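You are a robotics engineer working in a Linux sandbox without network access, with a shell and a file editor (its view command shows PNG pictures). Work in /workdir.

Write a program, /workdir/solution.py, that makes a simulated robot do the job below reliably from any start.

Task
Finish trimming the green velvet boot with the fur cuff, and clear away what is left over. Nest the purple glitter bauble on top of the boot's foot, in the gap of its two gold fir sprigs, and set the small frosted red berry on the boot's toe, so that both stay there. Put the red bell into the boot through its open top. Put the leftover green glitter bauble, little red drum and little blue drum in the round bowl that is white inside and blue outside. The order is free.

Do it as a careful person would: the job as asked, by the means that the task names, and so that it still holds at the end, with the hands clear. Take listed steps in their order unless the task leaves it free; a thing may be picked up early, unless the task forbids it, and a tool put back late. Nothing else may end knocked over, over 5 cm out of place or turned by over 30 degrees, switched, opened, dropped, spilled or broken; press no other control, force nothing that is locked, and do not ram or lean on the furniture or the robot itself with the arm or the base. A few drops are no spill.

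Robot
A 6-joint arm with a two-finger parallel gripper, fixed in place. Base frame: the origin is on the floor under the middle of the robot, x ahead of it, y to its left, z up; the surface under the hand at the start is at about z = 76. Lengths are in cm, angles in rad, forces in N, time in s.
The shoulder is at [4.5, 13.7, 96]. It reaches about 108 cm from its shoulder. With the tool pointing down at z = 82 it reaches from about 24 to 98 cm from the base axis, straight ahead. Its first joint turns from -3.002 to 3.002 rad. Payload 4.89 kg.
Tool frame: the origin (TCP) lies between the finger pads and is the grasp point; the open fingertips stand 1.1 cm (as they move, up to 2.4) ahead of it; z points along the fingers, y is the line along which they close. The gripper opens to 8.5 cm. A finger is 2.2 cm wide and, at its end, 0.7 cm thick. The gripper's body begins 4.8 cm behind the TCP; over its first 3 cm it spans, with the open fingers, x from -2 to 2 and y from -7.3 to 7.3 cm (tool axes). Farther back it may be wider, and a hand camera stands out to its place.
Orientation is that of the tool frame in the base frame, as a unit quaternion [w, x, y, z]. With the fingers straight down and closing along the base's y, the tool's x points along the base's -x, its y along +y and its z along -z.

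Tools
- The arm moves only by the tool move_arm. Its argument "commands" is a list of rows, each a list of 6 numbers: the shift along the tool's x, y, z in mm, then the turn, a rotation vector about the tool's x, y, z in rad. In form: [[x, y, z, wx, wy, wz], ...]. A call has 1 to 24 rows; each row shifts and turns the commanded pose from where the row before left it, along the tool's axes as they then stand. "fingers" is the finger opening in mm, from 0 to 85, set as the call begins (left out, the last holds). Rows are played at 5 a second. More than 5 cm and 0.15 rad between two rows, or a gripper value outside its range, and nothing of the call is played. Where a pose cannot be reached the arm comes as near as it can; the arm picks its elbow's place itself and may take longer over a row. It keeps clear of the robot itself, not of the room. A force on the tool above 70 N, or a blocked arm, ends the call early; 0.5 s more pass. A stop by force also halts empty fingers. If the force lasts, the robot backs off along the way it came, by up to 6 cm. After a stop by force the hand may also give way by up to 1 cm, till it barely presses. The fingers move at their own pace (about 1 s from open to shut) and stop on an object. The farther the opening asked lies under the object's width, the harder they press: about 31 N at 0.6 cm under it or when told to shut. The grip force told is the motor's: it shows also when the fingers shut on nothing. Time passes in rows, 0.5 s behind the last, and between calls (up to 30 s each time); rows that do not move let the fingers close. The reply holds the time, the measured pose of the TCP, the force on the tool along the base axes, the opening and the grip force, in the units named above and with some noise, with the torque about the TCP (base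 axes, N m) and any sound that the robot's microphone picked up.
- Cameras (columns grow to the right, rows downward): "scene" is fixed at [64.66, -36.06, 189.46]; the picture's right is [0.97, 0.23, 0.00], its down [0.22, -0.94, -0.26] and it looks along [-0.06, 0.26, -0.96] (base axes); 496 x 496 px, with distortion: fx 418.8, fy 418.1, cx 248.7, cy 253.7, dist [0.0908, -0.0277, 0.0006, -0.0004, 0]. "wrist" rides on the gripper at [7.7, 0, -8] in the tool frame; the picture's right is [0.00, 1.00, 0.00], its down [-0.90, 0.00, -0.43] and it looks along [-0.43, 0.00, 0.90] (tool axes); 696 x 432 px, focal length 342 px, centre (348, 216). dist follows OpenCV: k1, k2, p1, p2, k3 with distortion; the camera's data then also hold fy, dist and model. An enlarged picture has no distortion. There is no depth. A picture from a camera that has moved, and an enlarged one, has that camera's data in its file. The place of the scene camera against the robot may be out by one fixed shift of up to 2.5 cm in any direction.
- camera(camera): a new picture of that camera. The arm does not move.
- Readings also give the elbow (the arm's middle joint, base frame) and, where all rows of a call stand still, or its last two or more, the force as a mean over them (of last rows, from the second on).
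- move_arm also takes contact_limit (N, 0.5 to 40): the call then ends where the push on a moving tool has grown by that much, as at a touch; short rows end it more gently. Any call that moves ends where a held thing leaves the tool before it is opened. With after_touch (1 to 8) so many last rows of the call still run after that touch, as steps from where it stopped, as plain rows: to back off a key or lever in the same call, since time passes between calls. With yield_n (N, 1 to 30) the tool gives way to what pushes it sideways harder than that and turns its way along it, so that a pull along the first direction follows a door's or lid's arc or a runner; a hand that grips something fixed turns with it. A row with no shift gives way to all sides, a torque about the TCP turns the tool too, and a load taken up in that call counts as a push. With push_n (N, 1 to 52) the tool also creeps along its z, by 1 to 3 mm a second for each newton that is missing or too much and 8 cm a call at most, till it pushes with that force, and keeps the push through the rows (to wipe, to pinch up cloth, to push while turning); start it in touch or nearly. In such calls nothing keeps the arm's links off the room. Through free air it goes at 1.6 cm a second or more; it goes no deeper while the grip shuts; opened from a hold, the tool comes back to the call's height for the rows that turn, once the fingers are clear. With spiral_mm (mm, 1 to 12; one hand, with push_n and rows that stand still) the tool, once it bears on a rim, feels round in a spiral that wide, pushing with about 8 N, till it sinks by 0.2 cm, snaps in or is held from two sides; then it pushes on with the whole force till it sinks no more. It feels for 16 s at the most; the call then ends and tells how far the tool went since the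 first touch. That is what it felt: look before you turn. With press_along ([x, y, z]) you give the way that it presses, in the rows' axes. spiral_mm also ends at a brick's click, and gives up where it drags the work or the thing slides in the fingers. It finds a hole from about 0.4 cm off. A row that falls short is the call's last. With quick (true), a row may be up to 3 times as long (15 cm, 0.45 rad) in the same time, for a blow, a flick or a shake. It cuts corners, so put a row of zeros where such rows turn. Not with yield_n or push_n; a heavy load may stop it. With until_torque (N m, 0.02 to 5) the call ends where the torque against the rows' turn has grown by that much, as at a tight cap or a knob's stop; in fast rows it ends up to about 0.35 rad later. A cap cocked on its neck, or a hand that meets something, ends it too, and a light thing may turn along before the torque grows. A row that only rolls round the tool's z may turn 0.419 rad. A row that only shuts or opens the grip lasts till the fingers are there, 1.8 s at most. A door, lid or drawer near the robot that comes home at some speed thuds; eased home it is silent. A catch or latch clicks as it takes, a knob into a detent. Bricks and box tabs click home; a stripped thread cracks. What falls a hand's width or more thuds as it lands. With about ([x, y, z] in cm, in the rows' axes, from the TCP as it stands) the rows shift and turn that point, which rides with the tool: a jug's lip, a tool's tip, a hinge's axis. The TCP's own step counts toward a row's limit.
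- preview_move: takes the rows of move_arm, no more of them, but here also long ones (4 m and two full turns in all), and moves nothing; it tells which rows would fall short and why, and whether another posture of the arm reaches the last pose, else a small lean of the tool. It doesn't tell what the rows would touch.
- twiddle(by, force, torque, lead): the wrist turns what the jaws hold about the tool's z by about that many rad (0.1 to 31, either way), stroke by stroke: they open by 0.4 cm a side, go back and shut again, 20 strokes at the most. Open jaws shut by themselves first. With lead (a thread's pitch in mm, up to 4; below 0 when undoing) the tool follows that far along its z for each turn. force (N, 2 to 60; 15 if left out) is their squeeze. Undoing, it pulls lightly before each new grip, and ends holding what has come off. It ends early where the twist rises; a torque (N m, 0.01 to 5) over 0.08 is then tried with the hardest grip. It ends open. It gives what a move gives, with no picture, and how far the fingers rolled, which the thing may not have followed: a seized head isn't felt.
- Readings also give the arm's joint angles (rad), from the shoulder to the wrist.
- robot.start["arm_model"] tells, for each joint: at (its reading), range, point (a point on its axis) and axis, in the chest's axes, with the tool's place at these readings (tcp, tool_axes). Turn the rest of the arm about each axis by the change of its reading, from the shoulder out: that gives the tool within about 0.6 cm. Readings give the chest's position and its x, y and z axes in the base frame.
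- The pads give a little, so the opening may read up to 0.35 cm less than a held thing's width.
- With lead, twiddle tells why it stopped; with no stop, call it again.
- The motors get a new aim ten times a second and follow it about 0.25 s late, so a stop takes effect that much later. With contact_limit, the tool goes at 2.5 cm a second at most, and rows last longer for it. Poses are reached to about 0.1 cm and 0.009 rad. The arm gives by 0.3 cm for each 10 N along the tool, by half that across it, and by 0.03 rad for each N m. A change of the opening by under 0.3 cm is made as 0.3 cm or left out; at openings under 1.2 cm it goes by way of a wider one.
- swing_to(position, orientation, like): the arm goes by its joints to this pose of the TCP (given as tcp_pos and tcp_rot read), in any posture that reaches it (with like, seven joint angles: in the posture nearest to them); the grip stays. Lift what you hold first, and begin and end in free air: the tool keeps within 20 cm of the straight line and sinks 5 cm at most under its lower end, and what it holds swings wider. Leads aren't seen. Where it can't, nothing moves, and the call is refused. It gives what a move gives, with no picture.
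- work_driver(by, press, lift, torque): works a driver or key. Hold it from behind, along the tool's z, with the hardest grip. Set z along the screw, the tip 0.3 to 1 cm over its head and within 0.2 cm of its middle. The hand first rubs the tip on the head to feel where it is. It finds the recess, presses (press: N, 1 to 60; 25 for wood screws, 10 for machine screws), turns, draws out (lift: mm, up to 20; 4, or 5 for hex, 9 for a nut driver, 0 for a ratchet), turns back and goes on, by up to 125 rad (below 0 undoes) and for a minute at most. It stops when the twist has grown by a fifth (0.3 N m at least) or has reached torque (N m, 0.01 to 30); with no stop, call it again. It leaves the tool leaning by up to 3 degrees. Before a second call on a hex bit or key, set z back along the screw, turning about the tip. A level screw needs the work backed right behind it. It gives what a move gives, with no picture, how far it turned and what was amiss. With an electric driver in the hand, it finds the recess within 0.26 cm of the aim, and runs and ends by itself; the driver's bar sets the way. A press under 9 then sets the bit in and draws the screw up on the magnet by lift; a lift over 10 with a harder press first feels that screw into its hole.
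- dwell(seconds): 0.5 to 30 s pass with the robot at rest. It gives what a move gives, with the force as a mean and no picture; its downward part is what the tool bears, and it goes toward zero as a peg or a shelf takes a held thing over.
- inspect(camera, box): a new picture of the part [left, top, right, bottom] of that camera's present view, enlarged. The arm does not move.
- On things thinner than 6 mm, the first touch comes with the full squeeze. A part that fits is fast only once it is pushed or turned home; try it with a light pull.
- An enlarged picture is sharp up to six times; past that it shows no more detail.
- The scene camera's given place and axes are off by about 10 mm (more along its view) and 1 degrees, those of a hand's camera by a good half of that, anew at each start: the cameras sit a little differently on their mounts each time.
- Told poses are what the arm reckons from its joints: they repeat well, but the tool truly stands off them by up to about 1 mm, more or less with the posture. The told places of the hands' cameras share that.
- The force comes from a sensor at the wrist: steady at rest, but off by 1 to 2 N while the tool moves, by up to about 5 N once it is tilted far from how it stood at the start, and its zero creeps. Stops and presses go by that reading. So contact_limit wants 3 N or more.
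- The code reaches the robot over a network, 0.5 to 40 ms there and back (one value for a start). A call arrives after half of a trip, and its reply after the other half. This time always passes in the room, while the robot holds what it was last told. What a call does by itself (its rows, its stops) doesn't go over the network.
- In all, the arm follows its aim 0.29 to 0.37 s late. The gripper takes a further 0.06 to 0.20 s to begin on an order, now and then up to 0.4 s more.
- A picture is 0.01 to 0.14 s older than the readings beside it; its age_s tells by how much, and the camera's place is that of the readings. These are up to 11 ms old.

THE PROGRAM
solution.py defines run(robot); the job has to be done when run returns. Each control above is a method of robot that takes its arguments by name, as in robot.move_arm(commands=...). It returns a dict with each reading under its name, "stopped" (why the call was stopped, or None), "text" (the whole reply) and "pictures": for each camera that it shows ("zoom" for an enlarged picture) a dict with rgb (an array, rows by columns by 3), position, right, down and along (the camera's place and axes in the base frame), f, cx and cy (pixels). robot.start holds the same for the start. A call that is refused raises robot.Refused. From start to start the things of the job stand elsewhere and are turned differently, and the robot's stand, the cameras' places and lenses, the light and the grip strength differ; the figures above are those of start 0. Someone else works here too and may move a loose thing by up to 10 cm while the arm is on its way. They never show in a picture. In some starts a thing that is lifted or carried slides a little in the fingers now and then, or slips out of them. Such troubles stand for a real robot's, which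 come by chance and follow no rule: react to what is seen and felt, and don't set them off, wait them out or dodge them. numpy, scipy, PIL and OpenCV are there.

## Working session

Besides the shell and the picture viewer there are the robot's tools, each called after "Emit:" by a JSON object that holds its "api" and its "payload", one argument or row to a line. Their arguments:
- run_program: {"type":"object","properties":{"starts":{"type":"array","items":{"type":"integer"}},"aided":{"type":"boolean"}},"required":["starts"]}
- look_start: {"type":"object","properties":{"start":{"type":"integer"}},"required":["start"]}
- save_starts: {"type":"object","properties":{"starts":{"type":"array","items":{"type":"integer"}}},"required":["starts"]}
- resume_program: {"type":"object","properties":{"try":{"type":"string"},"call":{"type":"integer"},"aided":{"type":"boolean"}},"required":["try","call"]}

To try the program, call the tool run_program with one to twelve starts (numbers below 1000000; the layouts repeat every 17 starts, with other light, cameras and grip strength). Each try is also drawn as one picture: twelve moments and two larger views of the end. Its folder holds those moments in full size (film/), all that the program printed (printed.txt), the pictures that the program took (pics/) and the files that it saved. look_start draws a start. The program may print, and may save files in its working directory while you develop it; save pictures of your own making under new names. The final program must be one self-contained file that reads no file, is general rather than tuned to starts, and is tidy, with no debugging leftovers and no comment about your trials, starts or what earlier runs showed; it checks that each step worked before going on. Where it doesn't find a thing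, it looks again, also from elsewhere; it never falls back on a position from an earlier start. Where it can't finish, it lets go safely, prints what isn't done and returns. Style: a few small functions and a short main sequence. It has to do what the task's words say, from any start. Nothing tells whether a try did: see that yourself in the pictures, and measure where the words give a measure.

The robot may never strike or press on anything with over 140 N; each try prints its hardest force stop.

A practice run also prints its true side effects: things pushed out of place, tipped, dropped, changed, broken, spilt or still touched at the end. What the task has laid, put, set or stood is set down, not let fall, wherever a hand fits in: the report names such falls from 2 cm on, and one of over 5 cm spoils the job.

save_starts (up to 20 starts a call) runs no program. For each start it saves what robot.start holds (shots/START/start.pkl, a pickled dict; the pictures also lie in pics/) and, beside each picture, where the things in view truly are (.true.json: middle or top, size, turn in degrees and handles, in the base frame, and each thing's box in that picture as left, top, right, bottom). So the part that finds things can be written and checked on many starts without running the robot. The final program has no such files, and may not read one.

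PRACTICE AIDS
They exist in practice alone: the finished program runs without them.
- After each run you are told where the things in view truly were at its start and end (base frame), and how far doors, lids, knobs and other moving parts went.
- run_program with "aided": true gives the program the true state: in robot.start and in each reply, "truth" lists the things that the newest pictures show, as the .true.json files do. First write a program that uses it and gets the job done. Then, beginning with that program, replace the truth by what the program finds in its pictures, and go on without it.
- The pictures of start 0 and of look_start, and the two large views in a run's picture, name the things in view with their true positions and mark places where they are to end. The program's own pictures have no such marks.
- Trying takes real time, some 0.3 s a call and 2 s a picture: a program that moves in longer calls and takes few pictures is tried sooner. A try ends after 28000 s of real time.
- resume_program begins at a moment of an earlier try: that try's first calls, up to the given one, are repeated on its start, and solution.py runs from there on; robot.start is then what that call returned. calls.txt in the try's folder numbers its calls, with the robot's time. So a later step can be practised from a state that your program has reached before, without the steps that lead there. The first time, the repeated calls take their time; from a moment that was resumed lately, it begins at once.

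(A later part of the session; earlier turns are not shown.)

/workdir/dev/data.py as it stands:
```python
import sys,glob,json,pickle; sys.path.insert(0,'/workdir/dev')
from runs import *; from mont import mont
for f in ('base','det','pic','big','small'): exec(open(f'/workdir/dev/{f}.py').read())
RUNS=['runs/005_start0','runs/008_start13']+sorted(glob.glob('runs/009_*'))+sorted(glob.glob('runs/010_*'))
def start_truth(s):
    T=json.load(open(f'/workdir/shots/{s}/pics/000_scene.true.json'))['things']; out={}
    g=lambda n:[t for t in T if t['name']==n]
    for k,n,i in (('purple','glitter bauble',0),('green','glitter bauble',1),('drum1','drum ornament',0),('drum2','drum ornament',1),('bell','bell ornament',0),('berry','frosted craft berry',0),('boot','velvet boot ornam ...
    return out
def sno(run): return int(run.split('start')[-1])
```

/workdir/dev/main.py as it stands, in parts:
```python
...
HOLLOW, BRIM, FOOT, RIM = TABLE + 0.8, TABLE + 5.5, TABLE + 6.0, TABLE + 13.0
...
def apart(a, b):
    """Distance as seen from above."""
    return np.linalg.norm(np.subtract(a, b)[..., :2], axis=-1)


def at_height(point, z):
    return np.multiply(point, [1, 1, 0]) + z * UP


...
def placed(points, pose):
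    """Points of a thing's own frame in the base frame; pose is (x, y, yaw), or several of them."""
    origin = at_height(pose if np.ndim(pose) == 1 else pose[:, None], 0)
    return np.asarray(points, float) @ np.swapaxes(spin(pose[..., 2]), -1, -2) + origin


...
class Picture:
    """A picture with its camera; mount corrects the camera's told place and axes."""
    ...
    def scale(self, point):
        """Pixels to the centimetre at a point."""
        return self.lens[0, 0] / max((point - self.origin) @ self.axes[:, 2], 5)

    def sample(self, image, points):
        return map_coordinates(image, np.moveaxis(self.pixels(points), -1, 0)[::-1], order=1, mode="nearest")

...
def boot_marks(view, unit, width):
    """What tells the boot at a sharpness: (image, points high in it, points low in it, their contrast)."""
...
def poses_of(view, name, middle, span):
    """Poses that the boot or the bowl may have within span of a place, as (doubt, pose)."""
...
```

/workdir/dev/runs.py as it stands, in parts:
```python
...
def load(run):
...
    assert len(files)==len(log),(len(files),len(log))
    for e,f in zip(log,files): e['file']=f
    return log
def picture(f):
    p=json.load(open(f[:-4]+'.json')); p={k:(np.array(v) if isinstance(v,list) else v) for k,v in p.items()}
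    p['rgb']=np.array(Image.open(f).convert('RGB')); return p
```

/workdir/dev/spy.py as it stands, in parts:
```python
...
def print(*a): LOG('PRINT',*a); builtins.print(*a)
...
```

```bash
cd /workdir && sed -n 400,900p dev/main.py
```

```text
def lean_of(R):
    return np.arccos(np.clip(-R[..., 2, 2], -1, 1))


def posture(p, R):
    """The first joint's angle, the distance from shoulder to wrist and the last joint's angle at a pose."""
    wrist = p - 24.2 * R[..., 2] - SHOULDER
    first = heading(wrist) - np.arcsin(np.minimum(1, 13.35 / apart(wrist, 0)))
    side = level(first + np.pi / 2)
    back = np.cross(side, R[..., 2])
    back /= np.linalg.norm(back, axis=-1, keepdims=True)
    stretch = np.linalg.norm(wrist + 10 * back - 13.35 * side, axis=-1)
    return first, stretch, np.arctan2(-(back * R[..., 1]).sum(-1), (back * R[..., 0]).sum(-1))


def in_reach(p, R):
    _, stretch, last = posture(p, R)
    return (stretch > 17.5) & (stretch < 80.8) & (abs(last) < 2.85)


def above(p, R):
    """The place at travelling height from which the tool comes to p along its fingers."""
    return p + R[..., 2] * (np.maximum(0, TRAVEL - p[..., 2]) / R[..., 2, 2])[..., None]


def fingertip(opening):
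    """How far the fingertips stand ahead of the TCP."""
    return min(2.4, np.sqrt(5.71 ** 2 - (opening / 2 - 0.5) ** 2) - 3.2)


def sag(R, opening):
    """How far the lowest corner of a leaning fingertip lies under the middle between the tips."""
    return 1.1 * abs(R[..., 2, 0]) + (opening / 2 + 0.7) * abs(R[..., 2, 1])


def hand_boxes(opening):
    """The hand as boxes (low corner, high corner) in the tool frame."""
    t, w = fingertip(opening), opening / 2
    finger = [[[-1.1, w, t - 2], [1.1, w + 0.8, t]], [[-1.2, w, t - 4], [1.2, w + 1.4, t - 2]],
              [[-1.8, 0, t - 5.2], [1.8, w + 2.1, t - 4]], [[-2, 0, t - 6.6], [2, w + 3.1, t - 5.2]],
              [[-2, 0, t - 8], [2, 5.3 + w / 2, t - 6.6]], [[-2, 0, -12], [2, 6.4 + w / 4, t - 8]]]
    body = [[[-3.8, -3.8, -30], [3.8, 3.8, -7.5]], [[-6.2, -2, -13], [0, 2, -8.3]], [[4, -2, -12], [10.2, 2, -6.5]]]
    return np.concatenate([finger, np.sort(np.multiply(finger, [1, -1, 1]), axis=1), body])


def clearance(p, R, boxes, cloud):
    """The least distance between the boxes of a tool at p, R and a cloud of points."""
    local = (cloud - p) @ R
    out = np.maximum(boxes[:, None, 0] - local, local - boxes[:, None, 1])
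    return (np.linalg.norm(np.maximum(out, 0), axis=-1) + np.minimum(out.max(-1), 0)).min(initial=9.0)


class Arm:
    """Moves the tool; a pose is the TCP's place p and the tool's axes R."""

    def __init__(self, robot):
        self.robot, self.state = robot, robot.start

    @property
    def pose(self):
        return (np.array(self.state["tcp_pos"], float),
                Rotation.from_quat(np.roll(self.state["tcp_rot"], -1)).as_matrix())

    @property
    def holding(self):
        return self.state["opening"] > 0.9 and self.state["gripper_force"] > 3

    def rows(self, poses, step, turn=0.14):
        (p0, R0), rows = self.pose, []
        for p1, R1 in poses:
            turning = Rotation.from_matrix(R0.T @ R1).as_rotvec()
            n = max(1, int(np.ceil(max(np.linalg.norm(p1 - p0) / step, np.linalg.norm(turning) / turn))))
            for i in range(n):
                R = R0 @ Rotation.from_rotvec(turning * i / n).as_matrix()
                rows.append(np.r_[10 * (p1 - p0) @ R / n, turning / n].tolist())
            p0, R0 = p1, R1
        return rows

    def follow(self, poses, step=4.5, **options):
        """Moves through the poses, and tells whether it got to the last of them without a stop."""
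        rows = self.rows(poses, step)
        for i in range(0, len(rows), 24):
            self.state = self.robot.move_arm(commands=rows[i:i + 24], **options)
            if self.state["stopped"]:
                return False
        return np.linalg.norm(self.pose[0] - poses[-1][0]) < 1.0

    def move(self, poses, step=4.5, **options):
        if not self.follow(poses, step, **options):
            raise Trouble(self.state["stopped"] or "the arm fell short")

    def grip(self, opening):
        self.state = self.robot.move_arm(commands=[[0.0] * 6] * 3, fingers=float(10 * min(opening, 8.5)))

    def route(self, p, R):
        """Poses on an arc round the robot, drawn in from the far edge of the table."""
        def polar(p, R):
            bearing, first = heading(p - SHOULDER), posture(p, R)[0]
            lean = Rotation.align_vectors([R[:, 2]], [-UP])[0]
            yaw = first + wrap(heading(-lean.inv().apply(R[:, 0])) - first)
            return np.array([bearing, apart(p, SHOULDER), p[2], yaw, *lean.as_rotvec() @ spin(bearing)])

        a, b, poses = polar(*self.pose), polar(p, R), []
        n = int(max(abs(b - a) * [max(a[1], b[1]), 1, 1, 30, 30, 30, 30]) / 3.2) + 1
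        for t in np.arange(1, n + 1) / n:
            bearing, radius, z, yaw, *lean = a + (b - a) * t
            radius -= min(max(radius - 86, 0), 60 * abs(b[0] - a[0]) * min(t, 1 - t))
            q, Q = at_height(SHOULDER + radius * level(bearing), z), pointing(yaw, spin(bearing) @ lean)
            stretch = posture(q, Q)[1]
            poses.append((q + (np.clip(stretch, 17, 81) - stretch) * level(bearing), Q))
        return poses

    def rise(self):
        p, R = self.pose
        if p[2] < TRAVEL - 0.5:
            self.move([(above(p, R), R)], step=3)

    def travel(self, p, R, **options):
        self.rise()
        self.move(self.route(above(p, R), R), **options)

    def choose(self, p, R, cost, boxes=None, cloud=None, room=1.0):
        """The cheapest of the poses that is in reach, from above too, and keeps clear of the cloud."""
        first, _, last = posture(p, R)
        cost = cost + 0.03 * abs(last - posture(*self.pose)[2]) + 3 * np.maximum(0, abs(first) - 1.9)
        cost, ranked = np.where(in_reach(p, R) & in_reach(above(p, R), R), cost, np.inf), []
        for i in np.argsort(cost)[:1500]:
            if np.isinf(cost[i]) or len(ranked) > 8 and cost[i] > sorted(ranked)[3][0]:
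                break
            gap = room if cloud is None else clearance(p[i], R[i], boxes, cloud)
            ranked.append((cost[i] + 2 * max(0, 1 - gap / room) ** 2, i))
        for _, i in sorted(ranked)[:12]:
            rows = self.rows(self.route(above(p[i], R[i]), R[i])[::-4][::-1] + [(p[i], R[i])], 99, 9)
            if "fall short" not in self.robot.preview_move(commands=rows)["text"]:
                return p[i], R[i]
        raise Trouble("it is out of reach")

    def aim(self, point, z=TRAVEL, slant=np.zeros(3), lengthwise=np.zeros(3)):
        """Points the hand camera down at a point, with the given direction lying across its picture."""
        R = orientations(heading(point - SHOULDER))
        ray, eye = R @ [-0.22, 0, 0.975], R @ CAMERA
        p = point - ray * ((point[2] - z - eye[:, 2]) / ray[:, 2])[:, None] - eye
        askew = np.arccos(np.clip(ray @ (slant - UP) / np.linalg.norm(slant - UP), -1, 1))
        outside = np.maximum(0, apart(p + eye, SHOULDER) - 92)
        self.travel(*self.choose(p, R, askew + 0.8 * lean_of(R) + 0.05 * outside + 0.5 * abs(R[..., 0] @ lengthwise)))


# ---------------------------------------------------------------- what is where

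class Bench:
    """The arm with its cameras, and where the things were last seen."""

    def __init__(self, robot):
        self.robot, self.arm = robot, Arm(robot)
        self.mount, self.places, self.bumps, self.posted = np.zeros(6), {}, np.zeros((0, 3)), False
        self.middle = at_height(SHOULDER + 55 * level(heading(self.arm.pose[0] - SHOULDER)), TABLE)

    def overview(self):
        boxes = [[x, y, x + 192, y + 192] for x in (0, 152, 304) for y in (0, 152, 304)]
        return stitched([self.robot.inspect(camera="scene", box=box)["pictures"]["zoom"] for box in boxes], 1280)

    def shot(self):
        return self.robot.camera(camera="wrist")["pictures"]["wrist"]

    def view(self):
        return Picture(self.shot(), self.mount)

    def enlarged(self, view, point, size):
        """A closer picture of the part of a view round a point."""
        half = view.size / 2 * np.clip(size * view.scale(point) / view.size[1], 0.17, 1)
        middle = np.clip(view.pixels(point), half, view.size - half)
        box = np.r_[middle - half, middle + half].astype(int).tolist()
        return Picture(self.robot.inspect(camera="wrist", box=box)["pictures"]["zoom"], self.mount)

    def survey(self):
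        """Notes roughly where everything is, and calibrates the hand camera over the middle of it."""
        scene, shots = self.overview(), []
        likely = {name: self.sightings(scene, name, limit=2) for name in ["boot", "bowl", *KINDS]}
        self.places = {name: places[0] for name, places in likely.items() if places}
        bearing = heading(np.median([*self.places.values(), self.middle], 0) - SHOULDER)
        self.middle = at_height(SHOULDER + 55 * level(bearing), TABLE)
        for shift, turn, z, lean in (((0, 9, 0), -1.2, 100, 0), ((8, 0, 0), 0, 96, 0.25),
                                     ((0, -9, 0), 1.2, 101, 0), ((-6, 0, 0), 0, 101, -0.15)):
            R = pointing(bearing + turn, -lean * level(bearing + turn + np.pi / 2))
            ray, eye = R @ [-0.33, 0, 0.94], R @ CAMERA
            self.arm.travel(self.middle + spin(bearing) @ shift - ray * (TABLE - z - eye[2]) / ray[2] - eye, R)
            shots.append(self.shot())
        self.mount = calibrated(shots)

    def resting_place(self, view, pixel, height):
        """Where a thing that shows at a pixel lies: on the foot, in the bowl or on the table; not in the boot."""
        boot, bowl = self.places.get("boot"), self.places.get("bowl")
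        if boot is not None:
            if apart(view.on_level(pixel, RIM), placed(MOUTH, boot)) < 3.8:
                return None
            if (abs(within(view.on_level(pixel, FOOT + height), boot) - (5.3, -0.3, FOOT)) < (4.8, 3.7, 3)).all():
                return view.on_level(pixel, FOOT + height)
        in_bowl = bowl is not None and apart(view.on_level(pixel, BRIM), bowl) < 6
        return view.on_level(pixel, height + (HOLLOW if in_bowl else TABLE))

    def sightings(self, view, name, near=None, limit=1.0):
        """The places at which a picture may show a thing, the likeliest first."""
        if name in KINDS:
            found = patches_of(view, KINDS[name], self.resting_place)
        else:
            found = poses_of(view, name, *((view.on_level(view.size / 2, TABLE), 80) if near is None else (near, 18)))
        found = [(doubt + (0 if near is None else 0.01 * apart(place, near)), place) for doubt, place in found]
        return [place for doubt, place in sorted(found, key=lambda entry: entry[0]) if doubt < limit]

    def look(self, name, place):
        """The hand camera's picture of a thing that is thought to be at a place."""
        if name == "boot":
            self.arm.aim(placed((2.5, 0, FOOT + 1), place), TRAVEL + 4.5, -0.12 * level(place[2]), level(place[2]))
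        else:
            self.arm.aim(at_height(place, TABLE + 3))
        return self.view()

    def guesses(self, name):
        """Places to look at for a thing: where it last was, what the scene camera shows, and round about."""
        last = [self.places[name]] if name in self.places else []
        yield from last
        for turn in (0.5, -0.5, 0):
            yield from self.sightings(self.overview(), name, limit=3)[:2]
            yield SHOULDER + spin(turn) @ (self.middle - SHOULDER)
        for place in [*last, self.places.get("boot", self.middle), self.places.get("bowl", self.middle)]:
            around = place + oval(0, 0, 0, 12, 12, n=4)
            yield from around[apart(around, SHOULDER) < 95]

    def find(self, name):
        """Brings the hand camera over a thing; gives its place and the picture."""
        for guess in self.guesses(name):
            for _ in range(3):
                if not 15 < apart(guess, SHOULDER) < 108:
                    break
                view = self.look(name, guess)
                seen = self.sightings(view, name, guess, 2.5 if name in KINDS else 1)[:3]
                if name in KINDS:
                    seen = [place for place in seen if self.sightings(self.enlarged(view, place, 10), name, place)]
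                if not seen:
                    break
                if apart(seen[0], guess) < 3 and (name != "boot" or abs(wrap(seen[0][2] - guess[2])) < 0.4):
                    self.places[name] = seen[0]
                    return seen[0], view
                guess = seen[0]
        raise Missing(f"the {name} is nowhere to be seen")

    def obstacles(self, name, near, floor, *more):
        """Points on the other things round a place."""
        others = [surface(other, place) for other, place in self.places.items() if other != name]
        cloud = np.concatenate([*others, self.bumps, *more])
        return cloud[(apart(cloud, near) < 18) & (cloud[:, 2] > floor + 0.1)]


# ---------------------------------------------------------------- picking and placing

def grasp(bench, name, middle, axis, floor, view):
    """The pose in which to take a thing: square to its axis, clear of the floor and of its neighbours."""
    kind, R = KINDS[name], orientations(heading(axis))
    opening, along = kind.width + 2.1, axis @ R
    off = np.arcsin(np.clip(abs(along[:, 1]), 0, 1))
    if kind.shape is DRUM:
        cost = np.minimum(3 * (np.pi / 2 - off), 0.4 + 3 * off)
    else:
        cost = 3 * off if kind.shape else 1.5 * off ** 2 + 0.6 * (name == "purple bauble") * (along[:, 0] > 0)
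    depth = np.minimum(kind.depth, (middle[2] - floor - 0.25 - sag(R, opening)) / -R[:, 2, 2])
    cost = cost + lean_of(R) + np.where(depth < 0.15, np.inf, 3 * (kind.depth - depth))
    p = middle - R[..., 2] * (fingertip(kind.width) - depth)[:, None]
    cloud = bench.obstacles(name, middle, floor, clutter(view, middle))
    return bench.arm.choose(p, R, cost, hand_boxes(opening), cloud, 1.2)


def pick(bench, name):
    """Takes a thing up; gives its middle and axis in the tool frame."""
    arm, kind = bench.arm, KINDS[name]
    place, view = bench.find(name)
    middle, axis = measured(bench.enlarged(view, place, 7), kind, place)
    p, R = grasp(bench, name, middle, axis, place[2] - kind.height, view)
    arm.travel(p, R, fingers=10 * (kind.width + 2.1))
    arm.move([(p - 4 * R[:, 2], R)], step=3, contact_limit=10)
    if apart(measured(bench.view(), kind, place)[0], middle) > 0.5:
        raise Trouble("it has moved")
    if not arm.follow([(p, R)], contact_limit=5):
        tips = [(0, side * (kind.width / 2 + 1.4), fingertip(kind.width + 2.1)) for side in (-1, 1)]
        bench.bumps = np.r_[bench.bumps, arm.pose[0] + tips @ R.T]
        raise Trouble("the fingers met something")
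    arm.grip(0)
    bench.taken_from = p, R
    if not arm.holding or abs(arm.state["opening"] - kind.width) > 0.8:
        raise Trouble("the grip missed")
    arm.rise()
    return (middle - p) @ R, axis @ R


def bauble_in_hand(bench, kind, held):
    """Where the held bauble now sits in the tool frame, as it may have slid."""
    (p, R), view = bench.arm.pose, bench.view()
    direction, radius = sphere(view, outline_at(view, view.coloured(kind.colour), p + R @ held))
    seen = (view.origin + direction * 1.46 / radius - p) @ R * [1, 0, 1]
    return seen if np.linalg.norm(seen - held) < 1.3 else held


def pose_in_boot(bench, name, boot, held, axis):
    """The bell as deep in the boot's shaft as the hand fits."""
    R, body, mouth = orientations(boot[2]), held - 0.7 * axis, placed(MOUTH, boot)
    R, deep = np.tile(R, (5, 1, 1)), np.repeat([1, 2, 3, 4, 4.7], len(R))
    p = mouth + R[..., 2] * deep[:, None] - R @ body
    cost = 2 * lean_of(R) - 0.25 * deep + 0.3 * abs(R[..., 0] @ level(boot[2]))
    boxes = np.r_[hand_boxes(3.3), [[body - (1.9, 1.9, 3), body + (1.9, 1.9, 1.5)]]]
    return bench.arm.choose(p, R, cost, boxes, bench.obstacles(name, mouth, FOOT), 0.9)


def pose_on_foot(bench, name, boot, held, axis):
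    """Bauble or berry resting on the foot, the fingers clear of sprigs and cuff, the bauble's cap to the shaft."""
    kind, toeward, R = KINDS[name], level(boot[2]), orientations(boot[2])
    spots = np.add(TOE, [(0.6, 0, 0)]) if name == "berry" else np.add(GAP, [(0.2, 0, 0), (0.4, 0.2, 0)])
    R, spot = np.tile(R, (len(spots), 1, 1)), np.repeat(np.arange(len(spots)), len(R))
    p = placed(spots, boot)[spot] + kind.height * UP - R @ held
    lift = np.maximum(0, FOOT + 0.1 + sag(R, kind.width + 0.4) - (p + 2.4 * R[..., 2])[:, 2])
    cost = 0.7 * lean_of(R) + 3 * lift + 0.1 * (spot - R[..., 0] @ toeward) + 0.5 * abs(R @ axis @ UP)
    cost += 0.2 * (name != "berry") * (R @ axis @ toeward)
    cloud = bench.obstacles(name, placed(GAP, boot), FOOT)
    return bench.arm.choose(p + lift[:, None] * UP, R, cost, hand_boxes(kind.width + 0.4), cloud, 0.8)


def pose_in_bowl(bench, name, bowl, held, axis):
    """The drums side by side on the bowl's floor and the bauble next to them, the fingers free to open."""
    spot, closing = {"red drum": ((-1.5, 0, 1.3), 0), "blue drum": ((1.5, 0, 1.3), 0),
                     "green bauble": ((0, 2.7, 1.8), np.pi / 2)}[name]
    bearing = heading(bowl - SHOULDER)
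    R = orientations(bearing)
    p = at_height(bowl, HOLLOW) + spin(bearing) @ spot - R @ held
    return bench.arm.choose(p, R, lean_of(R) + 2 * abs(R[..., 1] @ level(bearing + closing)))


def set_down(arm, p, R, slack):
    """Lowers what is held till it touches, lets go of it and draws the fingers back."""
    arm.move([(p - 3.5 * R[:, 2], R)], step=3)
    if arm.follow([(p - 0.8 * R[:, 2], R)], contact_limit=4):
        arm.follow([(p + 0.2 * R[:, 2], R)], step=0.15, contact_limit=3)
    arm.grip(arm.state["opening"] + slack)
    arm.move([(arm.pose[0] - 3 * R[:, 2], R)], step=0.7)
    arm.rise()


def put(bench, name, held, axis):
    """Carries the held thing to the boot or bowl, as it now stands, and sets it down there."""
    goal, pose_for, slack, _ = STEPS[name]
    for _ in range(3):
        place = bench.find(goal)[0]
        if name == "purple bauble":
            held = bauble_in_hand(bench, KINDS[name], held)
        p, R = pose_for(bench, name, place, held, axis)
        bench.arm.travel(p, R)
        if all(apart(now, place) < 0.6 for now in bench.sightings(bench.view(), goal, place)[:1]):
            bench.places[name] = p + R @ held
            return set_down(bench.arm, p, R, slack)
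    raise Trouble(f"the {goal} does not stay where it is")


def recover(bench, name, carried):
    """Frees the hand after a mishap: what it still holds goes back, what it has lost is sought under it."""
    arm = bench.arm
    if arm.holding:
        if apart(arm.pose[0], bench.taken_from[0]) > 1 or arm.pose[0][2] > bench.taken_from[0][2] + 4:
            arm.travel(*bench.taken_from)
        set_down(arm, *bench.taken_from, 1.0)
    elif carried:
        bench.places[name] = at_height(arm.pose[0], TABLE + 1.5)
    arm.rise()
    arm.grip(8.5)


# ---------------------------------------------------------------- checking

def is_in_boot(bench, name):
    boot = bench.find("boot")[0]
    for slant in (0, 0.25):
        bench.arm.aim(placed(at_height(MOUTH, FOOT + 3), boot), TRAVEL + 4.5, slant * level(boot[2]))
        view = bench.enlarged(bench.view(), placed(MOUTH, boot), 12)
        red, green, _ = np.moveaxis(blur(view.rgb, 3), -1, 0)
        shown = (red > 2 * green + 4) & view.drawn(placed(inset(OPENING, RIM, 0.5), boot))
        if shown.sum() > 0.8 * view.scale(placed(at_height(MOUTH, TABLE), boot)) ** 2:
            bench.places.pop(name, None)
            return True
    return False


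def is_on_foot(bench, name):
    boot, view = bench.find("boot")
    spot, leeway = (TOE, (2.2, 2.3, 2)) if name == "berry" else (GAP, (1.2, 1.2, 2))
    for place in bench.sightings(bench.enlarged(view, placed(spot, boot), 14), name, placed(spot, boot), 1.6):
        if place[2] > FOOT and (abs(within(place, boot) - spot) < leeway).all():
            bench.places[name] = place
            return True
    return False


def is_in_bowl(bench, name):
    bowl, view = bench.find("bowl")
    middle, kind = at_height(bowl, HOLLOW + 1.5), KINDS[name]
    view = bench.enlarged(view, middle, 14)
    shown = morph(view.coloured(kind.colour), cv2.MORPH_OPEN, 2) & view.drawn(placed(oval(0, 0, BRIM, 5.5, 5.5), bowl))
    if shown.sum() < 0.15 * kind.area * view.scale(middle) ** 2:
        return False
    bench.places[name] = view.on_level(centroid(shown), middle[2])
    return True


# For each thing: where it goes, the pose for that, how far the fingers open there, and its check.
STEPS = {"bell": ("boot", pose_in_boot, 0.8, is_in_boot),
         "red drum": ("bowl", pose_in_bowl, 0.7, is_in_bowl),
         "blue drum": ("bowl", pose_in_bowl, 0.7, is_in_bowl),
         "green bauble": ("bowl", pose_in_bowl, 0.7, is_in_bowl),
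         "purple bauble": ("boot", pose_on_foot, 0.45, is_on_foot),
         "berry": ("boot", pose_on_foot, 0.45, is_on_foot)}


def is_done(bench, name):
    try:
        return STEPS[name][3](bench, name)
    except Trouble:
        return False


def transfer(bench, name):
    """Moves a thing to where it belongs, trying again till it is seen there."""
    for _ in range(4):
        hold = None
        try:
            hold = pick(bench, name)
            put(bench, name, *hold)
        except (Trouble, bench.robot.Refused) as trouble:
            print(f"{name}: {trouble}")
            recover(bench, name, hold is not None)
            if isinstance(trouble, Missing):
                return
        if hold is not None and is_done(bench, name):
            return


def run(robot):
    bench, left = Bench(robot), list(STEPS)
    try:
        bench.survey()
        bench.find("boot")
        bench.find("bowl")
        for _ in range(3):
            for name in left:
                transfer(bench, name)
            left = [name for name in STEPS if not is_done(bench, name)]
            if not left:
                break
    except (Trouble, robot.Refused) as trouble:
        print(f"Stopped: {trouble}")
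    print(f"Not done: {', '.join(left)}." if left else "Done: the boot is trimmed and the leftovers are in the bowl.")
```

```bash
cd /workdir && cat dev/spy.py dev/runs.py dev/show.sh dev/mont.py dev/t_sight.py; ls runs dev
```

```text
# ======== dev only
import json, builtins, traceback
OUT=open('log.txt','w')
np.set_printoptions(suppress=True,precision=2,linewidth=200)
def LOG(*a): builtins.print(*a,file=OUT,flush=True)
def print(*a): LOG('PRINT',*a); builtins.print(*a)
NAMES={'bell':'bell ornament','berry':'frosted craft berry','boot':'velvet boot ornament','bowl':'cereal bowl','purple bauble':'glitter bauble','green bauble':'glitter bauble','red drum':'drum ornament','blue drum':'drum ornament'}
class Spy:
    def __init__(s,robot):
        s.robot=robot; s.start=robot.start; s.Refused=robot.Refused; s.log=[]; s.label=''; s.n=0; s.things=[]; s.note(robot.start)
    def note(s,r):
        if r.get('truth'): s.things=[t for t in r['truth'] if t['name'] in NAMES.values() and 'centre' in t]
        if r.get('pictures'): s.log.append(dict(label=s.label,n=s.n,truth=s.things))
        if r.get('stopped'): LOG('  STOP',s.n,r['stopped'][:110],r.get('tcp_pos'),r.get('ft_force'),r.get('opening'))
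        for l in r['text'].split('\n'):
            if 'reach' in l and 'every' not in l or 'sound' in l or 'heard' in l: LOG('  TEXT',s.n,l[:160])
    def __getattr__(s,k):
        def f(**kw):
            s.n+=1; r=getattr(s.robot,k)(**kw); s.note(r); return r
        return f
    def near(s,name,p):
        L=[t for t in s.things if t['name']==NAMES[name]]
        return min(L,key=lambda t:apart(t['centre'],p)) if L else None
SPY=None
_find=Bench.find
def find(self,name):
    SPY.label='find '+name; n=SPY.n; p,v=_find(self,name); t=SPY.near(name,p); SPY.label='after '+name
    if t:
        e=apart(t['centre'],p); dy=np.degrees(wrap(p[2]-np.radians(t['yaw']))) if name=='boot' else 0
        if SPY.n-n>7 or e>(0.25 if name in('boot','bowl') else 1) or abs(dy)>1.5: LOG('  find',name,p,'err',round(e,2),round(dy,1),'calls',n,SPY.n)
    return p,v
Bench.find=find
_survey=Bench.survey
def survey(self): SPY.label='survey'; _survey(self); LOG('survey',[k for k in NAMES if k not in self.places],self.mount[:3],np.degrees(self.mount[3:]))
Bench.survey=survey
_pick=pick
def pick(bench,name):
    LOG('==',name,SPY.n,bench.arm.state['time']); h=_pick(bench,name); p,R=bench.arm.pose; t=SPY.near(name,p)
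    LOG('  held',h[0],'w',bench.arm.state['opening'],bench.arm.state['gripper_force'],'lean',round(float(lean_of(R)),2),'gap',GAPS[-1]); return h
GAPS=[]
_choose=Arm.choose
def choose(self,p,R,cost,boxes=None,cloud=None,room=1.0):
    q,Q=_choose(self,p,R,cost,boxes,cloud,room)
    if cloud is not None: GAPS.append(round(float(clearance(q,Q,boxes,cloud)),2))
    return q,Q
Arm.choose=choose
_sd=set_down
def set_down(arm,p,R,slack):
    SPY.label='set'; LOG('  set',SPY.n,'lean',round(float(lean_of(R)),2),'gap',GAPS[-1],'z',p[2].round(1)); _sd(arm,p,R,slack)
_bih=bauble_in_hand
def bauble_in_hand(b,k,h):
    r=_bih(b,k,h); p,R=b.arm.pose; t=SPY.near('purple bauble',p)
    LOG('  in hand',r,t and (t['centre']-0.32*level(np.radians(t['yaw']))-p)@R); return r
_done=is_done
def is_done(bench,name):
    r=_done(bench,name); x=''
    if name in('berry','purple bauble') and r: x=within(bench.places[name],bench.places['boot'])
    if not r or len(x): LOG('  done',name,r,x,SPY.n)
    return r
_run=run
def run(robot):
    global SPY
    SPY=Spy(robot)
    try: _run(SPY)
    except Exception: LOG(traceback.format_exc()); raise
    finally: json.dump(SPY.log,open('log.json','w'))
import json,glob,os,numpy as np
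from PIL import Image
def load(run):
    log=json.load(open(f'{run}/log.json')); files=sorted(glob.glob(f'{run}/pics/*.png'),key=lambda f:(int(os.path.basename(f).split('_')[0]),f))
    files=[f for f in files if not f.endswith('/000_wrist.png')]
    assert len(files)==len(log),(len(files),len(log))
    for e,f in zip(log,files): e['file']=f
    return log
def picture(f):
    p=json.load(open(f[:-4]+'.json')); p={k:(np.array(v) if isinstance(v,list) else v) for k,v in p.items()}
    p['rgb']=np.array(Image.open(f).convert('RGB')); return p
for d in runs/$1_*; do echo "#### $d"; cat $d/log.txt; done
import sys
from PIL import Image
def mont(files,out,cols=2,scale=1.0):
    ims=[Image.open(f).convert('RGB') if isinstance(f,str) else Image.fromarray(f) for f in files]
    ims=[i.resize((int(i.width*scale),int(i.height*scale)),Image.LANCZOS) if scale!=1 else i for i in ims]
    w=max(i.width for i in ims);h=max(i.height for i in ims)
    M=Image.new('RGB',(w*cols,h*((len(ims)+cols-1)//cols)))
    for k,i in enumerate(ims): M.paste(i,((k%cols)*w,(k//cols)*h))
    M.save(out)
if __name__=='__main__':
    mont(sys.argv[4:],sys.argv[1],int(sys.argv[2]),float(sys.argv[3]))
import sys,glob,json,pickle,time; sys.path.insert(0,'/workdir/dev')
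from runs import *; from main import *
import data as D
np.set_printoptions(suppress=True,precision=2,linewidth=190)
M=pickle.load(open('dev/mounts.pkl','rb'))
N={'bell':'bell','drum1':'red drum','drum2':'blue drum','green':'green bauble','purple':'purple bauble','berry':'berry'}
rest=lambda v,px,h: v.on_level(px,TABLE+h)
T={};F={}
for r in D.RUNS:
    L=load(r); tr=D.start_truth(D.sno(r)%17)
    S=stitched([picture(e['file']) for e in L if e['label']=='tile'],1280)
    g=min(patches_of(S,KINDS['green bauble'],rest),key=lambda c:c[0])[1]-tr['green']['centre']
    for k,n in N.items():
        W=[Picture(picture(e['file']),M[r][1]) for e in L if e['label'] in('look '+k,'cal')]
        for cam,V,sh,tol in(('scene',[S],g,3.5),('look',W[-1:],0,1.2),('cal',W[:-1],0,1.5),('zoom',[Picture(picture(e['file']),M[r][1]) for e in L if e['label']=='zoom '+k][:1],0,1.2)):
            ok=False
            for v in V:
                for d,p in patches_of(v,KINDS[n],rest):
                    good=apart(p-sh,tr[k]['centre'])<tol; ok|=good
                    (T if good else F).setdefault((n,cam),[]).append((round(d,2),D.sno(r),*p[:2].round().astype(int).tolist()))
            if not ok and cam!='cal': print('missing',r,n,cam)
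for key in T:
    t=sorted(T[key]); f=sorted(F.get(key,[])); fm=lambda l:' '.join(f'{a[0]:.2f}@{a[1]}({a[2]},{a[3]})' for a in l)
    print(key,'med',t[len(t)//2][0],'worst',fm(t[-2:]),'| false',fm(f[:3]))
dev:
aided.py
base.py
big.py
boot0.py
boot1.py
boot_82.npy
boot_88.npy
c4.npy
cal.py
cal0.py
data.py
det.py
main.py
mont.py
motion.py
mounts.pkl
pic.py
runs.py
show.sh
small.py
spy.py
survey.py
t_big.py
t_blue.py
t_boot0.py
t_cal.py
t_col.py
t_det.py
t_hand.py
t_shape.py
t_shape2.py
t_sight.py
t_small.py

runs:
002_start4
003_start4
004_start4
005_start0
005_start13
006_start4
007_start4
008_start13
009_start1
009_start2
009_start3
009_start5
009_start6
009_start7
009_start8
009_start9
010_start17
010_start21
010_start27
010_start28
010_start29
010_start31
010_start32
010_start33
010_start35
010_start36
010_start37
010_start39
011_start0
011_start4
```

```bash
cd /workdir && sh dev/show.sh 011 | cut -c1-170; ls runs/011_start4 runs/011_start4/film; python3 -c "
import sys; sys.path.insert(0,'dev')
from runs import *
for r in ('runs/011_start4','runs/011_start0'):
    L=load(r)
    print(r,[(e['n'],e['file'].split('/')[-1]) for e in L if e['label']=='find boot' and 'wrist' in e['file']][:40])
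"
```

```text
#### runs/011_start0
survey [] [0.37 0.47 0.9 ] [ 0.26  0.06 -0.19]
== bell 23 25.1
PRINT bell: the grip missed
  set 34 lean 0.56 gap 9.0 z 78.9
  STOP 37 stopped in row 7: the force on the tool changed by as much as was asked; the commanded pose now lies on the ro [100.73, -33.39, 78.92] [-0.8, -0.8, 1.9] 3.6
== bell 41 54.8
  held [ 0.   -0.    2.03] w 2.0 30.9 lean 0.57 gap 9.0
  STOP 55 stopped in row 4: the held thing left the tool; the commanded pose is now the measured one [90.67, -15.4, 96.66] [-0.8, -1.4, 1.3] 0.0
  TEXT 55 heard: thud
PRINT bell: stopped in row 4: the held thing left the tool; the commanded pose is now the measured one
  done bell False  67
== bell 67 84.5
  find bell [65.15 22.32 77.7 ] err 0.41 0 calls 67 83
PRINT bell: the grip missed
  set 90 lean 0.0 gap 0.65 z 78.9
  STOP 93 stopped in row 7: the force on the tool changed by as much as was asked; the commanded pose now lies on the ro [64.23, 22.2, 78.88] [0.9, 0.2, 1.1] 3.88
== bell 97 115.5
  held [0.  0.  1.7] w 2.44 30.5 lean 0.0 gap 0.44
  set 115 lean 0.0 gap 0.94 z 88.4
== red drum 128 155.8
  held [0.  0.  1.6] w 2.16 30.7 lean 0.01 gap 9.0
  set 146 lean 0.0 gap 9.0 z 79.7
  STOP 149 stopped in row 7: the force on the tool changed by as much as was asked; the commanded pose now lies on the ro [31.11, -16.4, 79.75] [0.6, -0.2, 2.0] 2.16
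== blue drum 156 191.3
  held [0.  0.  1.6] w 2.16 31.1 lean 0.0 gap 8.59
  set 174 lean 0.0 gap 8.59 z 79.7
  STOP 177 stopped in row 7: the force on the tool changed by as much as was asked; the commanded pose now lies on the ro [33.63, -18.05, 79.67] [0.7, 0.5, 1.3] 2.16
== green bauble 184 222.1
  held [0.  0.  1.6] w 2.96 30.4 lean 0.01 gap 5.74
  set 202 lean 0.0 gap 5.74 z 80.2
  STOP 205 stopped in row 7: the force on the tool changed by as much as was asked; the commanded pose now lies on the ro [33.78, -14.99, 80.4] [-0.2, -1.3, 2.1] 2.96
== purple bauble 212 256.6
  held [-0.   0.   1.7] w 3.0 30.7 lean 0.08 gap 7.77
  in hand [0.02 0.   1.82] [0.02 0.07 1.69]
  set 232 lean 0.0 gap 0.3 z 85.3
  done purple bauble True [ 5.07  0.23 83.5 ] 242
== berry 242 301.6
  held [0.   0.   1.85] w 1.6 31.1 lean 0.01 gap 9.0
  set 260 lean 0.08 gap 0.38 z 84.6
  STOP 262 stopped in row 1: the force on the tool changed by as much as was asked; the commanded pose now lies on the ro [93.3, 1.46, 86.08] [-0.1, 0.0, 0.5] 1.6
  find boot [88.98  7.8   5.36] err 0.02 -0.8 calls 265 307
  done berry True [ 6.75 -1.36 82.8 ] 308
  done bell False  383
  done purple bauble False  470
  done berry False  545
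== bell 545 552.9
PRINT bell: the bell is nowhere to be seen
== purple bauble 638 608.8
  held [-0.    0.    1.79] w 3.0 30.5 lean 0.32 gap 0.29
  in hand [0.07 0.   2.09] [ 0.14 -0.06  1.99]
  set 658 lean 0.32 gap 0.54 z 85.5
  done purple bauble False  746
== purple bauble 746 713.3
  held [-0.   0.   1.7] w 2.96 31.4 lean 0.09 gap 0.06
  in hand [-0.08  0.    1.78] [-0.03  0.04  1.62]
  set 766 lean 0.08 gap 0.33 z 85.3
  done purple bauble False  854
== purple bauble 854 829.6
  held [-0.   -0.    1.74] w 3.0 31.3 lean 0.4 gap 0.16
  in hand [-0.06 -0.    1.88] [ 0.01 -0.03  1.72]
  set 873 lean 0.4 gap 0.61 z 85.3
  find boot [88.98  7.67  5.37] err 0.13 -0.5 calls 879 906
  done purple bauble True [ 4.19  0.34 83.5 ] 907
== berry 907 880.0
  STOP 917 stopped in row 1: the force on the tool changed by as much as was asked; the commanded pose now lies on the ro [92.01, 1.53, 86.92] [0.0, 0.2, 1.2] 3.72
PRINT berry: the fingers met something
== berry 919 894.9
  STOP 929 stopped in row 1: the force on the tool changed by as much as was asked; the commanded pose now lies on the ro [91.65, 1.8, 87.09] [0.1, -0.5, 1.3] 3.72
PRINT berry: the fingers met something
== berry 931 908.7
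  STOP 941 stopped in row 1: the force on the tool changed by as much as was asked; the commanded pose now lies on the ro [91.94, 1.64, 85.42] [-0.1, -0.1, 0.1] 3.68
PRINT berry: the fingers met something
== berry 943 922.4
  held [0.   0.   1.85] w 1.68 31.1 lean 0.0 gap -0.33
  set 962 lean 0.0 gap 0.45 z 84.6
  STOP 965 stopped in row 7: the force on the tool changed by as much as was asked; the commanded pose now lies on the ro [93.19, 1.49, 84.66] [0.7, -0.3, 0.8] 1.68
  find boot [88.93  7.82  5.36] err 0.08 0.1 calls 968 995
  done berry True [ 7.49 -0.41 82.8 ] 996
  find boot [89.    7.8   5.36] err 0.0 0.1 calls 996 1023
  find boot [88.9   7.77  5.36] err 0.1 0.1 calls 1039 1066
  done purple bauble True [ 3.77  0.27 83.5 ] 1067
  find boot [88.93  7.82  5.36] err 0.08 0.1 calls 1067 1094
  done berry True [ 7.5  -0.45 82.8 ] 1095
PRINT Done: the boot is trimmed and the leftovers are in the bowl.
#### runs/011_start4
survey [] [ 0.09 -0.32  0.7 ] [0.53 0.04 0.1 ]
== bell 23 25.0
  held [0.  0.  1.7] w 2.4 37.7 lean 0.0 gap 5.4
  set 41 lean 0.0 gap 0.94 z 88.4
  TEXT 45 heard: thud
== red drum 54 64.5
  held [0.  0.  1.6] w 2.2 37.5 lean 0.0 gap 2.31
  set 72 lean 0.0 gap 2.31 z 79.7
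  STOP 75 stopped in row 7: the force on the tool changed by as much as was asked; the commanded pose now lies on the ro [33.04, -25.48, 79.65] [-0.1, -0.3, -0.1] 2.2
== blue drum 82 98.2
  held [0.  0.  1.6] w 2.16 37.7 lean 0.01 gap 6.73
  set 100 lean 0.0 gap 6.73 z 79.7
  STOP 103 stopped in row 7: the force on the tool changed by as much as was asked; the commanded pose now lies on the ro [35.19, -27.44, 79.7] [0.4, -0.2, 0.5] 2.16
== green bauble 110 130.9
  held [0.  0.  1.6] w 2.96 37.6 lean 0.01 gap 9.0
  set 128 lean 0.0 gap 9.0 z 80.2
  STOP 131 stopped in row 7: the force on the tool changed by as much as was asked; the commanded pose now lies on the ro [35.97, -24.55, 80.32] [-0.8, -1.1, 1.4] 2.96
== purple bauble 138 164.2
  TEXT 139 would fall short: row 3, 4 (row 3: the arm would meet the robot's body; short by 2.9 cm and 0.035 rad; no clear posture reaches the last pose from here; it doe
  TEXT 140 would fall short: row 3, 4 (row 3: the arm would meet the robot's body; short by 2.5 cm and 0.052 rad; no clear posture reaches the last pose from here; it doe
  held [ 0.  -0.   1.7] w 2.96 37.7 lean 0.16 gap 9.0
  in hand [-0.03 -0.    1.74] [ 0.   -0.06  1.81]
  set 159 lean 0.32 gap 0.56 z 85.1
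  STOP 162 stopped in row 7: the force on the tool changed by as much as was asked; the commanded pose now lies on the ro [81.77, 1.55, 85.18] [1.1, -0.3, 1.0] 2.96
  done purple bauble True [ 4.57  0.42 83.5 ] 169
== berry 169 204.0
  held [0.   0.   1.85] w 1.64 38.1 lean 0.01 gap 9.0
  set 187 lean 0.0 gap 0.79 z 84.6
  STOP 190 stopped in row 7: the force on the tool changed by as much as was asked; the commanded pose now lies on the ro [78.69, 1.37, 84.7] [0.6, -0.1, 0.7] 1.64
  find boot [85.71  4.5   3.62] err 0.01 0.5 calls 193 220
  done berry True [ 7.7  -0.39 82.8 ] 221
  find boot [85.69  4.48  3.62] err 0.03 0.1 calls 221 248
  find boot [85.71  4.5   3.62] err 0.01 0.5 calls 264 291
  done purple bauble True [ 4.28  0.38 83.5 ] 292
  find boot [85.71  4.5   3.62] err 0.01 0.5 calls 292 319
  done berry True [ 7.71 -0.39 82.8 ] 320
PRINT Done: the boot is trimmed and the leftovers are in the bowl.
runs/011_start4:
calls.txt
film
film.png
log.json
log.txt
pics
printed.txt
solution.py

runs/011_start4/film:
00_0s.png
01_20s.png
02_43s.png
03_60s.png
04_81s.png
05_98s.png
06_128s.png
07_153s.png
08_181s.png
09_216s.png
10_268s.png
11_307s.png
runs/011_start4 [(20, '023_wrist.png'), (38, '045_wrist.png'), (50, '060_wrist.png'), (155, '181_wrist.png'), (168, '196_wrist.png'), (184, '213_wrist.png'), (196, '227_wrist.png'), (208, '239_wrist.png'), (220, '251_wrist.png'), (224, '256_wrist.png'), (236, '268_wrist.png'), (248, '280_wrist.png'), (267, '300_wrist.png'), (279, '313_wrist.png'), (291, '325_wrist.png'), (295, '329_wrist.png'), (307, '342_wrist.png'), (319, '354_wrist.png')]
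runs/011_start0 [(20, '023_wrist.png'), (59, '070_wrist.png'), (112, '131_wrist.png'), (124, '144_wrist.png'), (228, '259_wrist.png'), (241, '273_wrist.png'), (257, '290_wrist.png'), (268, '302_wrist.png'), (280, '314_wrist.png'), (292, '326_wrist.png'), (295, '330_wrist.png'), (307, '342_wrist.png'), (311, '346_wrist.png'), (323, '358_wrist.png'), (335, '371_wrist.png'), (338, '374_wrist.png'), (350, '386_wrist.png'), (353, '389_wrist.png'), (356, '393_wrist.png'), (359, '396_wrist.png'), (362, '399_wrist.png'), (365, '402_wrist.png'), (368, '405_wrist.png'), (371, '408_wrist.png'), (374, '411_wrist.png'), (377, '414_wrist.png'), (380, '418_wrist.png'), (383, '421_wrist.png'), (398, '436_wrist.png'), (410, '449_wrist.png'), (422, '461_wrist.png'), (425, '464_wrist.png'), (437, '476_wrist.png'), (440, '479_wrist.png'), (443, '483_wrist.png'), (446, '486_wrist.png'), (449, '489_wrist.png'), (452, '492_wrist.png'), (455, '495_wrist.png'), (458, '498_wrist.png')]
```

```bash
cd /workdir && cat > dev/t_boot1.py <<'E'
import sys; sys.path.insert(0,'/workdir/dev')
from runs import *; from main import *
np.set_printoptions(suppress=True,precision=2,linewidth=190)
MO={'runs/011_start4':np.r_[0.09,-0.32,0.7,np.radians([0.53,0.04,0.1])],'runs/011_start0':np.r_[0.37,0.47,0.9,np.radians([0.26,0.06,-0.19])]}
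for r in MO:
    L=[e for e in load(r) if e['label']=='find boot' and 'wrist' in e['file']]
    for e in L[:12]:
        t=[t for t in e['truth'] if 'boot' in t['name']]
        if not t: continue
        t=t[0]; pose=np.r_[t['centre'][:2],np.radians(t['yaw'])]
        v=Picture(picture(e['file']),MO[r])
        unit=v.scale(at_height(pose,FOOT)); out=[]
        for w in (0.8,0.4,0.2,0.1):
            m=boot_marks(v,unit,w)
            cues=[np.tanh((v.sample(i,placed(h,pose))-v.sample(i,placed(l,pose)))/c) for i,h,l,c in m]
            out.append(np.array([c.mean()-0.5*c.std() for c in cues]))
        f=poses_of(v,'boot',pose,18)
        print(r[-1],e['n'],e['file'][-13:],*out,[ (round(0.25/d,2),round(apart(p,pose),1)) for d,p in f[:3]])
E
python3 dev/t_boot1.py; python3 dev/mont.py /tmp/m.png 2 1 runs/011_start4/pics/{196,227,251}_wrist.png runs/011_start0/pics/302_wrist.png
```

```text
4 20 023_wrist.png [0.84 0.74 0.54] [0.81 0.72 0.61] [0.79 0.5 ] [0.79 0.46] [(np.float32(0.66), np.float64(0.1)), (0.01, np.float64(13.8)), (0.01, np.float64(8.1))]
4 38 045_wrist.png [0.85 0.73 0.51] [0.81 0.7  0.58] [0.8  0.45] [0.71 0.35] [(np.float32(0.62), np.float64(0.1)), (np.float32(0.03), np.float64(7.2)), (0.01, np.float64(7.2))]
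4 50 060_wrist.png [0.84 0.77 0.52] [0.8  0.74 0.6 ] [0.78 0.45] [0.74 0.35] [(np.float32(0.63), np.float64(0.1)), (0.01, np.float64(11.9)), (np.float32(0.03), np.float64(8.3))]
4 155 181_wrist.png [0.86 0.75 0.51] [0.8  0.72 0.58] [0.8  0.44] [0.78 0.37] [(np.float32(0.66), np.float64(0.1)), (np.float32(0.03), np.float64(7.7)), (0.01, np.float64(13.3))]
4 168 196_wrist.png [0.84 0.75 0.21] [0.79 0.72 0.48] [0.79 0.57] [0.79 0.6 ] [(np.float32(0.65), np.float64(0.0)), (0.01, np.float64(13.8)), (0.01, np.float64(9.3))]
4 184 213_wrist.png [0.85 0.77 0.22] [0.81 0.75 0.5 ] [0.78 0.57] [0.79 0.6 ] [(np.float32(0.66), np.float64(0.0)), (0.01, np.float64(9.9)), (np.float32(0.02), np.float64(18.8))]
4 196 227_wrist.png [ 0.85  0.68 -0.06] [0.8  0.74 0.33] [0.78 0.55] [0.78 0.58] [(0.01, np.float64(2.1)), (0.01, np.float64(4.5)), (np.float32(0.04), np.float64(5.2))]
4 208 239_wrist.png [-0.24 -0.06 -0.27] [-0.16 -0.06 -0.22] [-0.14 -0.1 ] [-0.15 -0.16] [(0.01, np.float64(16.8)), (0.01, np.float64(23.9)), (0.01, np.float64(11.8))]
4 220 251_wrist.png [0.84 0.67 0.01] [0.8  0.73 0.4 ] [0.78 0.57] [0.75 0.57] [(np.float32(0.67), np.float64(0.0)), (0.01, np.float64(12.6)), (np.float32(0.02), np.float64(19.6))]
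4 224 256_wrist.png [ 0.85  0.68 -0.06] [0.82 0.75 0.34] [0.78 0.55] [0.78 0.58] [(0.01, np.float64(1.2)), (0.01, np.float64(4.7)), (np.float32(0.05), np.float64(5.2))]
4 236 268_wrist.png [-0.25 -0.1  -0.32] [-0.22 -0.1  -0.28] [-0.14 -0.1 ] [-0.07 -0.13] [(np.float32(0.02), np.float64(16.0)), (0.01, np.float64(23.9)), (np.float32(0.01), np.float64(15.2))]
4 248 280_wrist.png [ 0.84  0.66 -0.04] [0.8  0.71 0.34] [0.79 0.61] [0.79 0.66] [(np.float32(0.01), np.float64(1.5)), (np.float32(0.01), np.float64(3.4)), (0.01, np.float64(13.0))]
0 20 023_wrist.png [0.78 0.76 0.74] [0.78 0.74 0.78] [0.83 0.46] [0.76 0.38] [(np.float32(0.57), np.float64(0.1)), (np.float32(0.13), np.float64(9.6)), (0.01, np.float64(13.8))]
0 59 070_wrist.png [0.78 0.76 0.73] [0.78 0.72 0.79] [0.83 0.47] [0.79 0.34] [(np.float32(0.62), np.float64(0.1)), (np.float32(0.09), np.float64(9.6)), (0.01, np.float64(13.8))]
0 112 131_wrist.png [0.8  0.76 0.71] [0.82 0.74 0.74] [0.86 0.42] [0.79 0.4 ] [(np.float32(0.56), np.float64(0.1)), (np.float32(0.09), np.float64(9.6)), (np.float32(0.02), np.float64(9.1))]
0 124 144_wrist.png [0.8  0.77 0.73] [0.83 0.76 0.76] [0.87 0.41] [0.75 0.39] [(np.float32(0.6), np.float64(0.1)), (np.float32(0.09), np.float64(9.6)), (0.01, np.float64(10.8))]
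0 228 259_wrist.png [0.77 0.76 0.74] [0.77 0.73 0.79] [0.83 0.45] [0.84 0.36] [(np.float32(0.61), np.float64(0.1)), (np.float32(0.1), np.float64(9.6)), (0.01, np.float64(9.5))]
0 241 273_wrist.png [0.76 0.76 0.26] [0.77 0.73 0.39] [0.82 0.52] [0.77 0.29] [(np.float32(0.63), np.float64(0.1)), (np.float32(0.09), np.float64(9.7)), (0.01, np.float64(14.3))]
0 257 290_wrist.png [0.76 0.77 0.18] [0.76 0.74 0.37] [0.82 0.48] [0.75 0.41] [(np.float32(0.58), np.float64(0.1)), (np.float32(0.1), np.float64(9.6)), (np.float32(0.03), np.float64(7.8))]
0 268 302_wrist.png [0.77 0.75 0.34] [0.78 0.72 0.45] [0.84 0.55] [0.78 0.37] [(np.float32(0.1), np.float64(9.6)), (0.01, np.float64(17.9)), (0.01, np.float64(5.6))]
0 280 314_wrist.png [ 0. -0.  0.] [ 0. -0.  0.] [ 0.   -0.01] [ 0.   -0.02] []
0 292 326_wrist.png [0.76 0.75 0.32] [0.77 0.72 0.4 ] [0.81 0.47] [0.73 0.33] [(np.float32(0.11), np.float64(9.7)), (0.01, np.float64(17.9)), (0.01, np.float64(5.0))]
0 295 330_wrist.png [0.   0.02 0.11] [0.   0.02 0.11] [-0.   -0.04] [-0.01 -0.04] [(0.01, np.float64(15.8)), (0.01, np.float64(24.9)), (0.01, np.float64(20.3))]
0 307 342_wrist.png [0.79 0.7  0.48] [0.8  0.76 0.71] [0.84 0.49] [0.83 0.38] [(np.float32(0.12), np.float64(9.8)), (np.float32(0.03), np.float64(4.6)), (0.01, np.float64(15.0))]
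```

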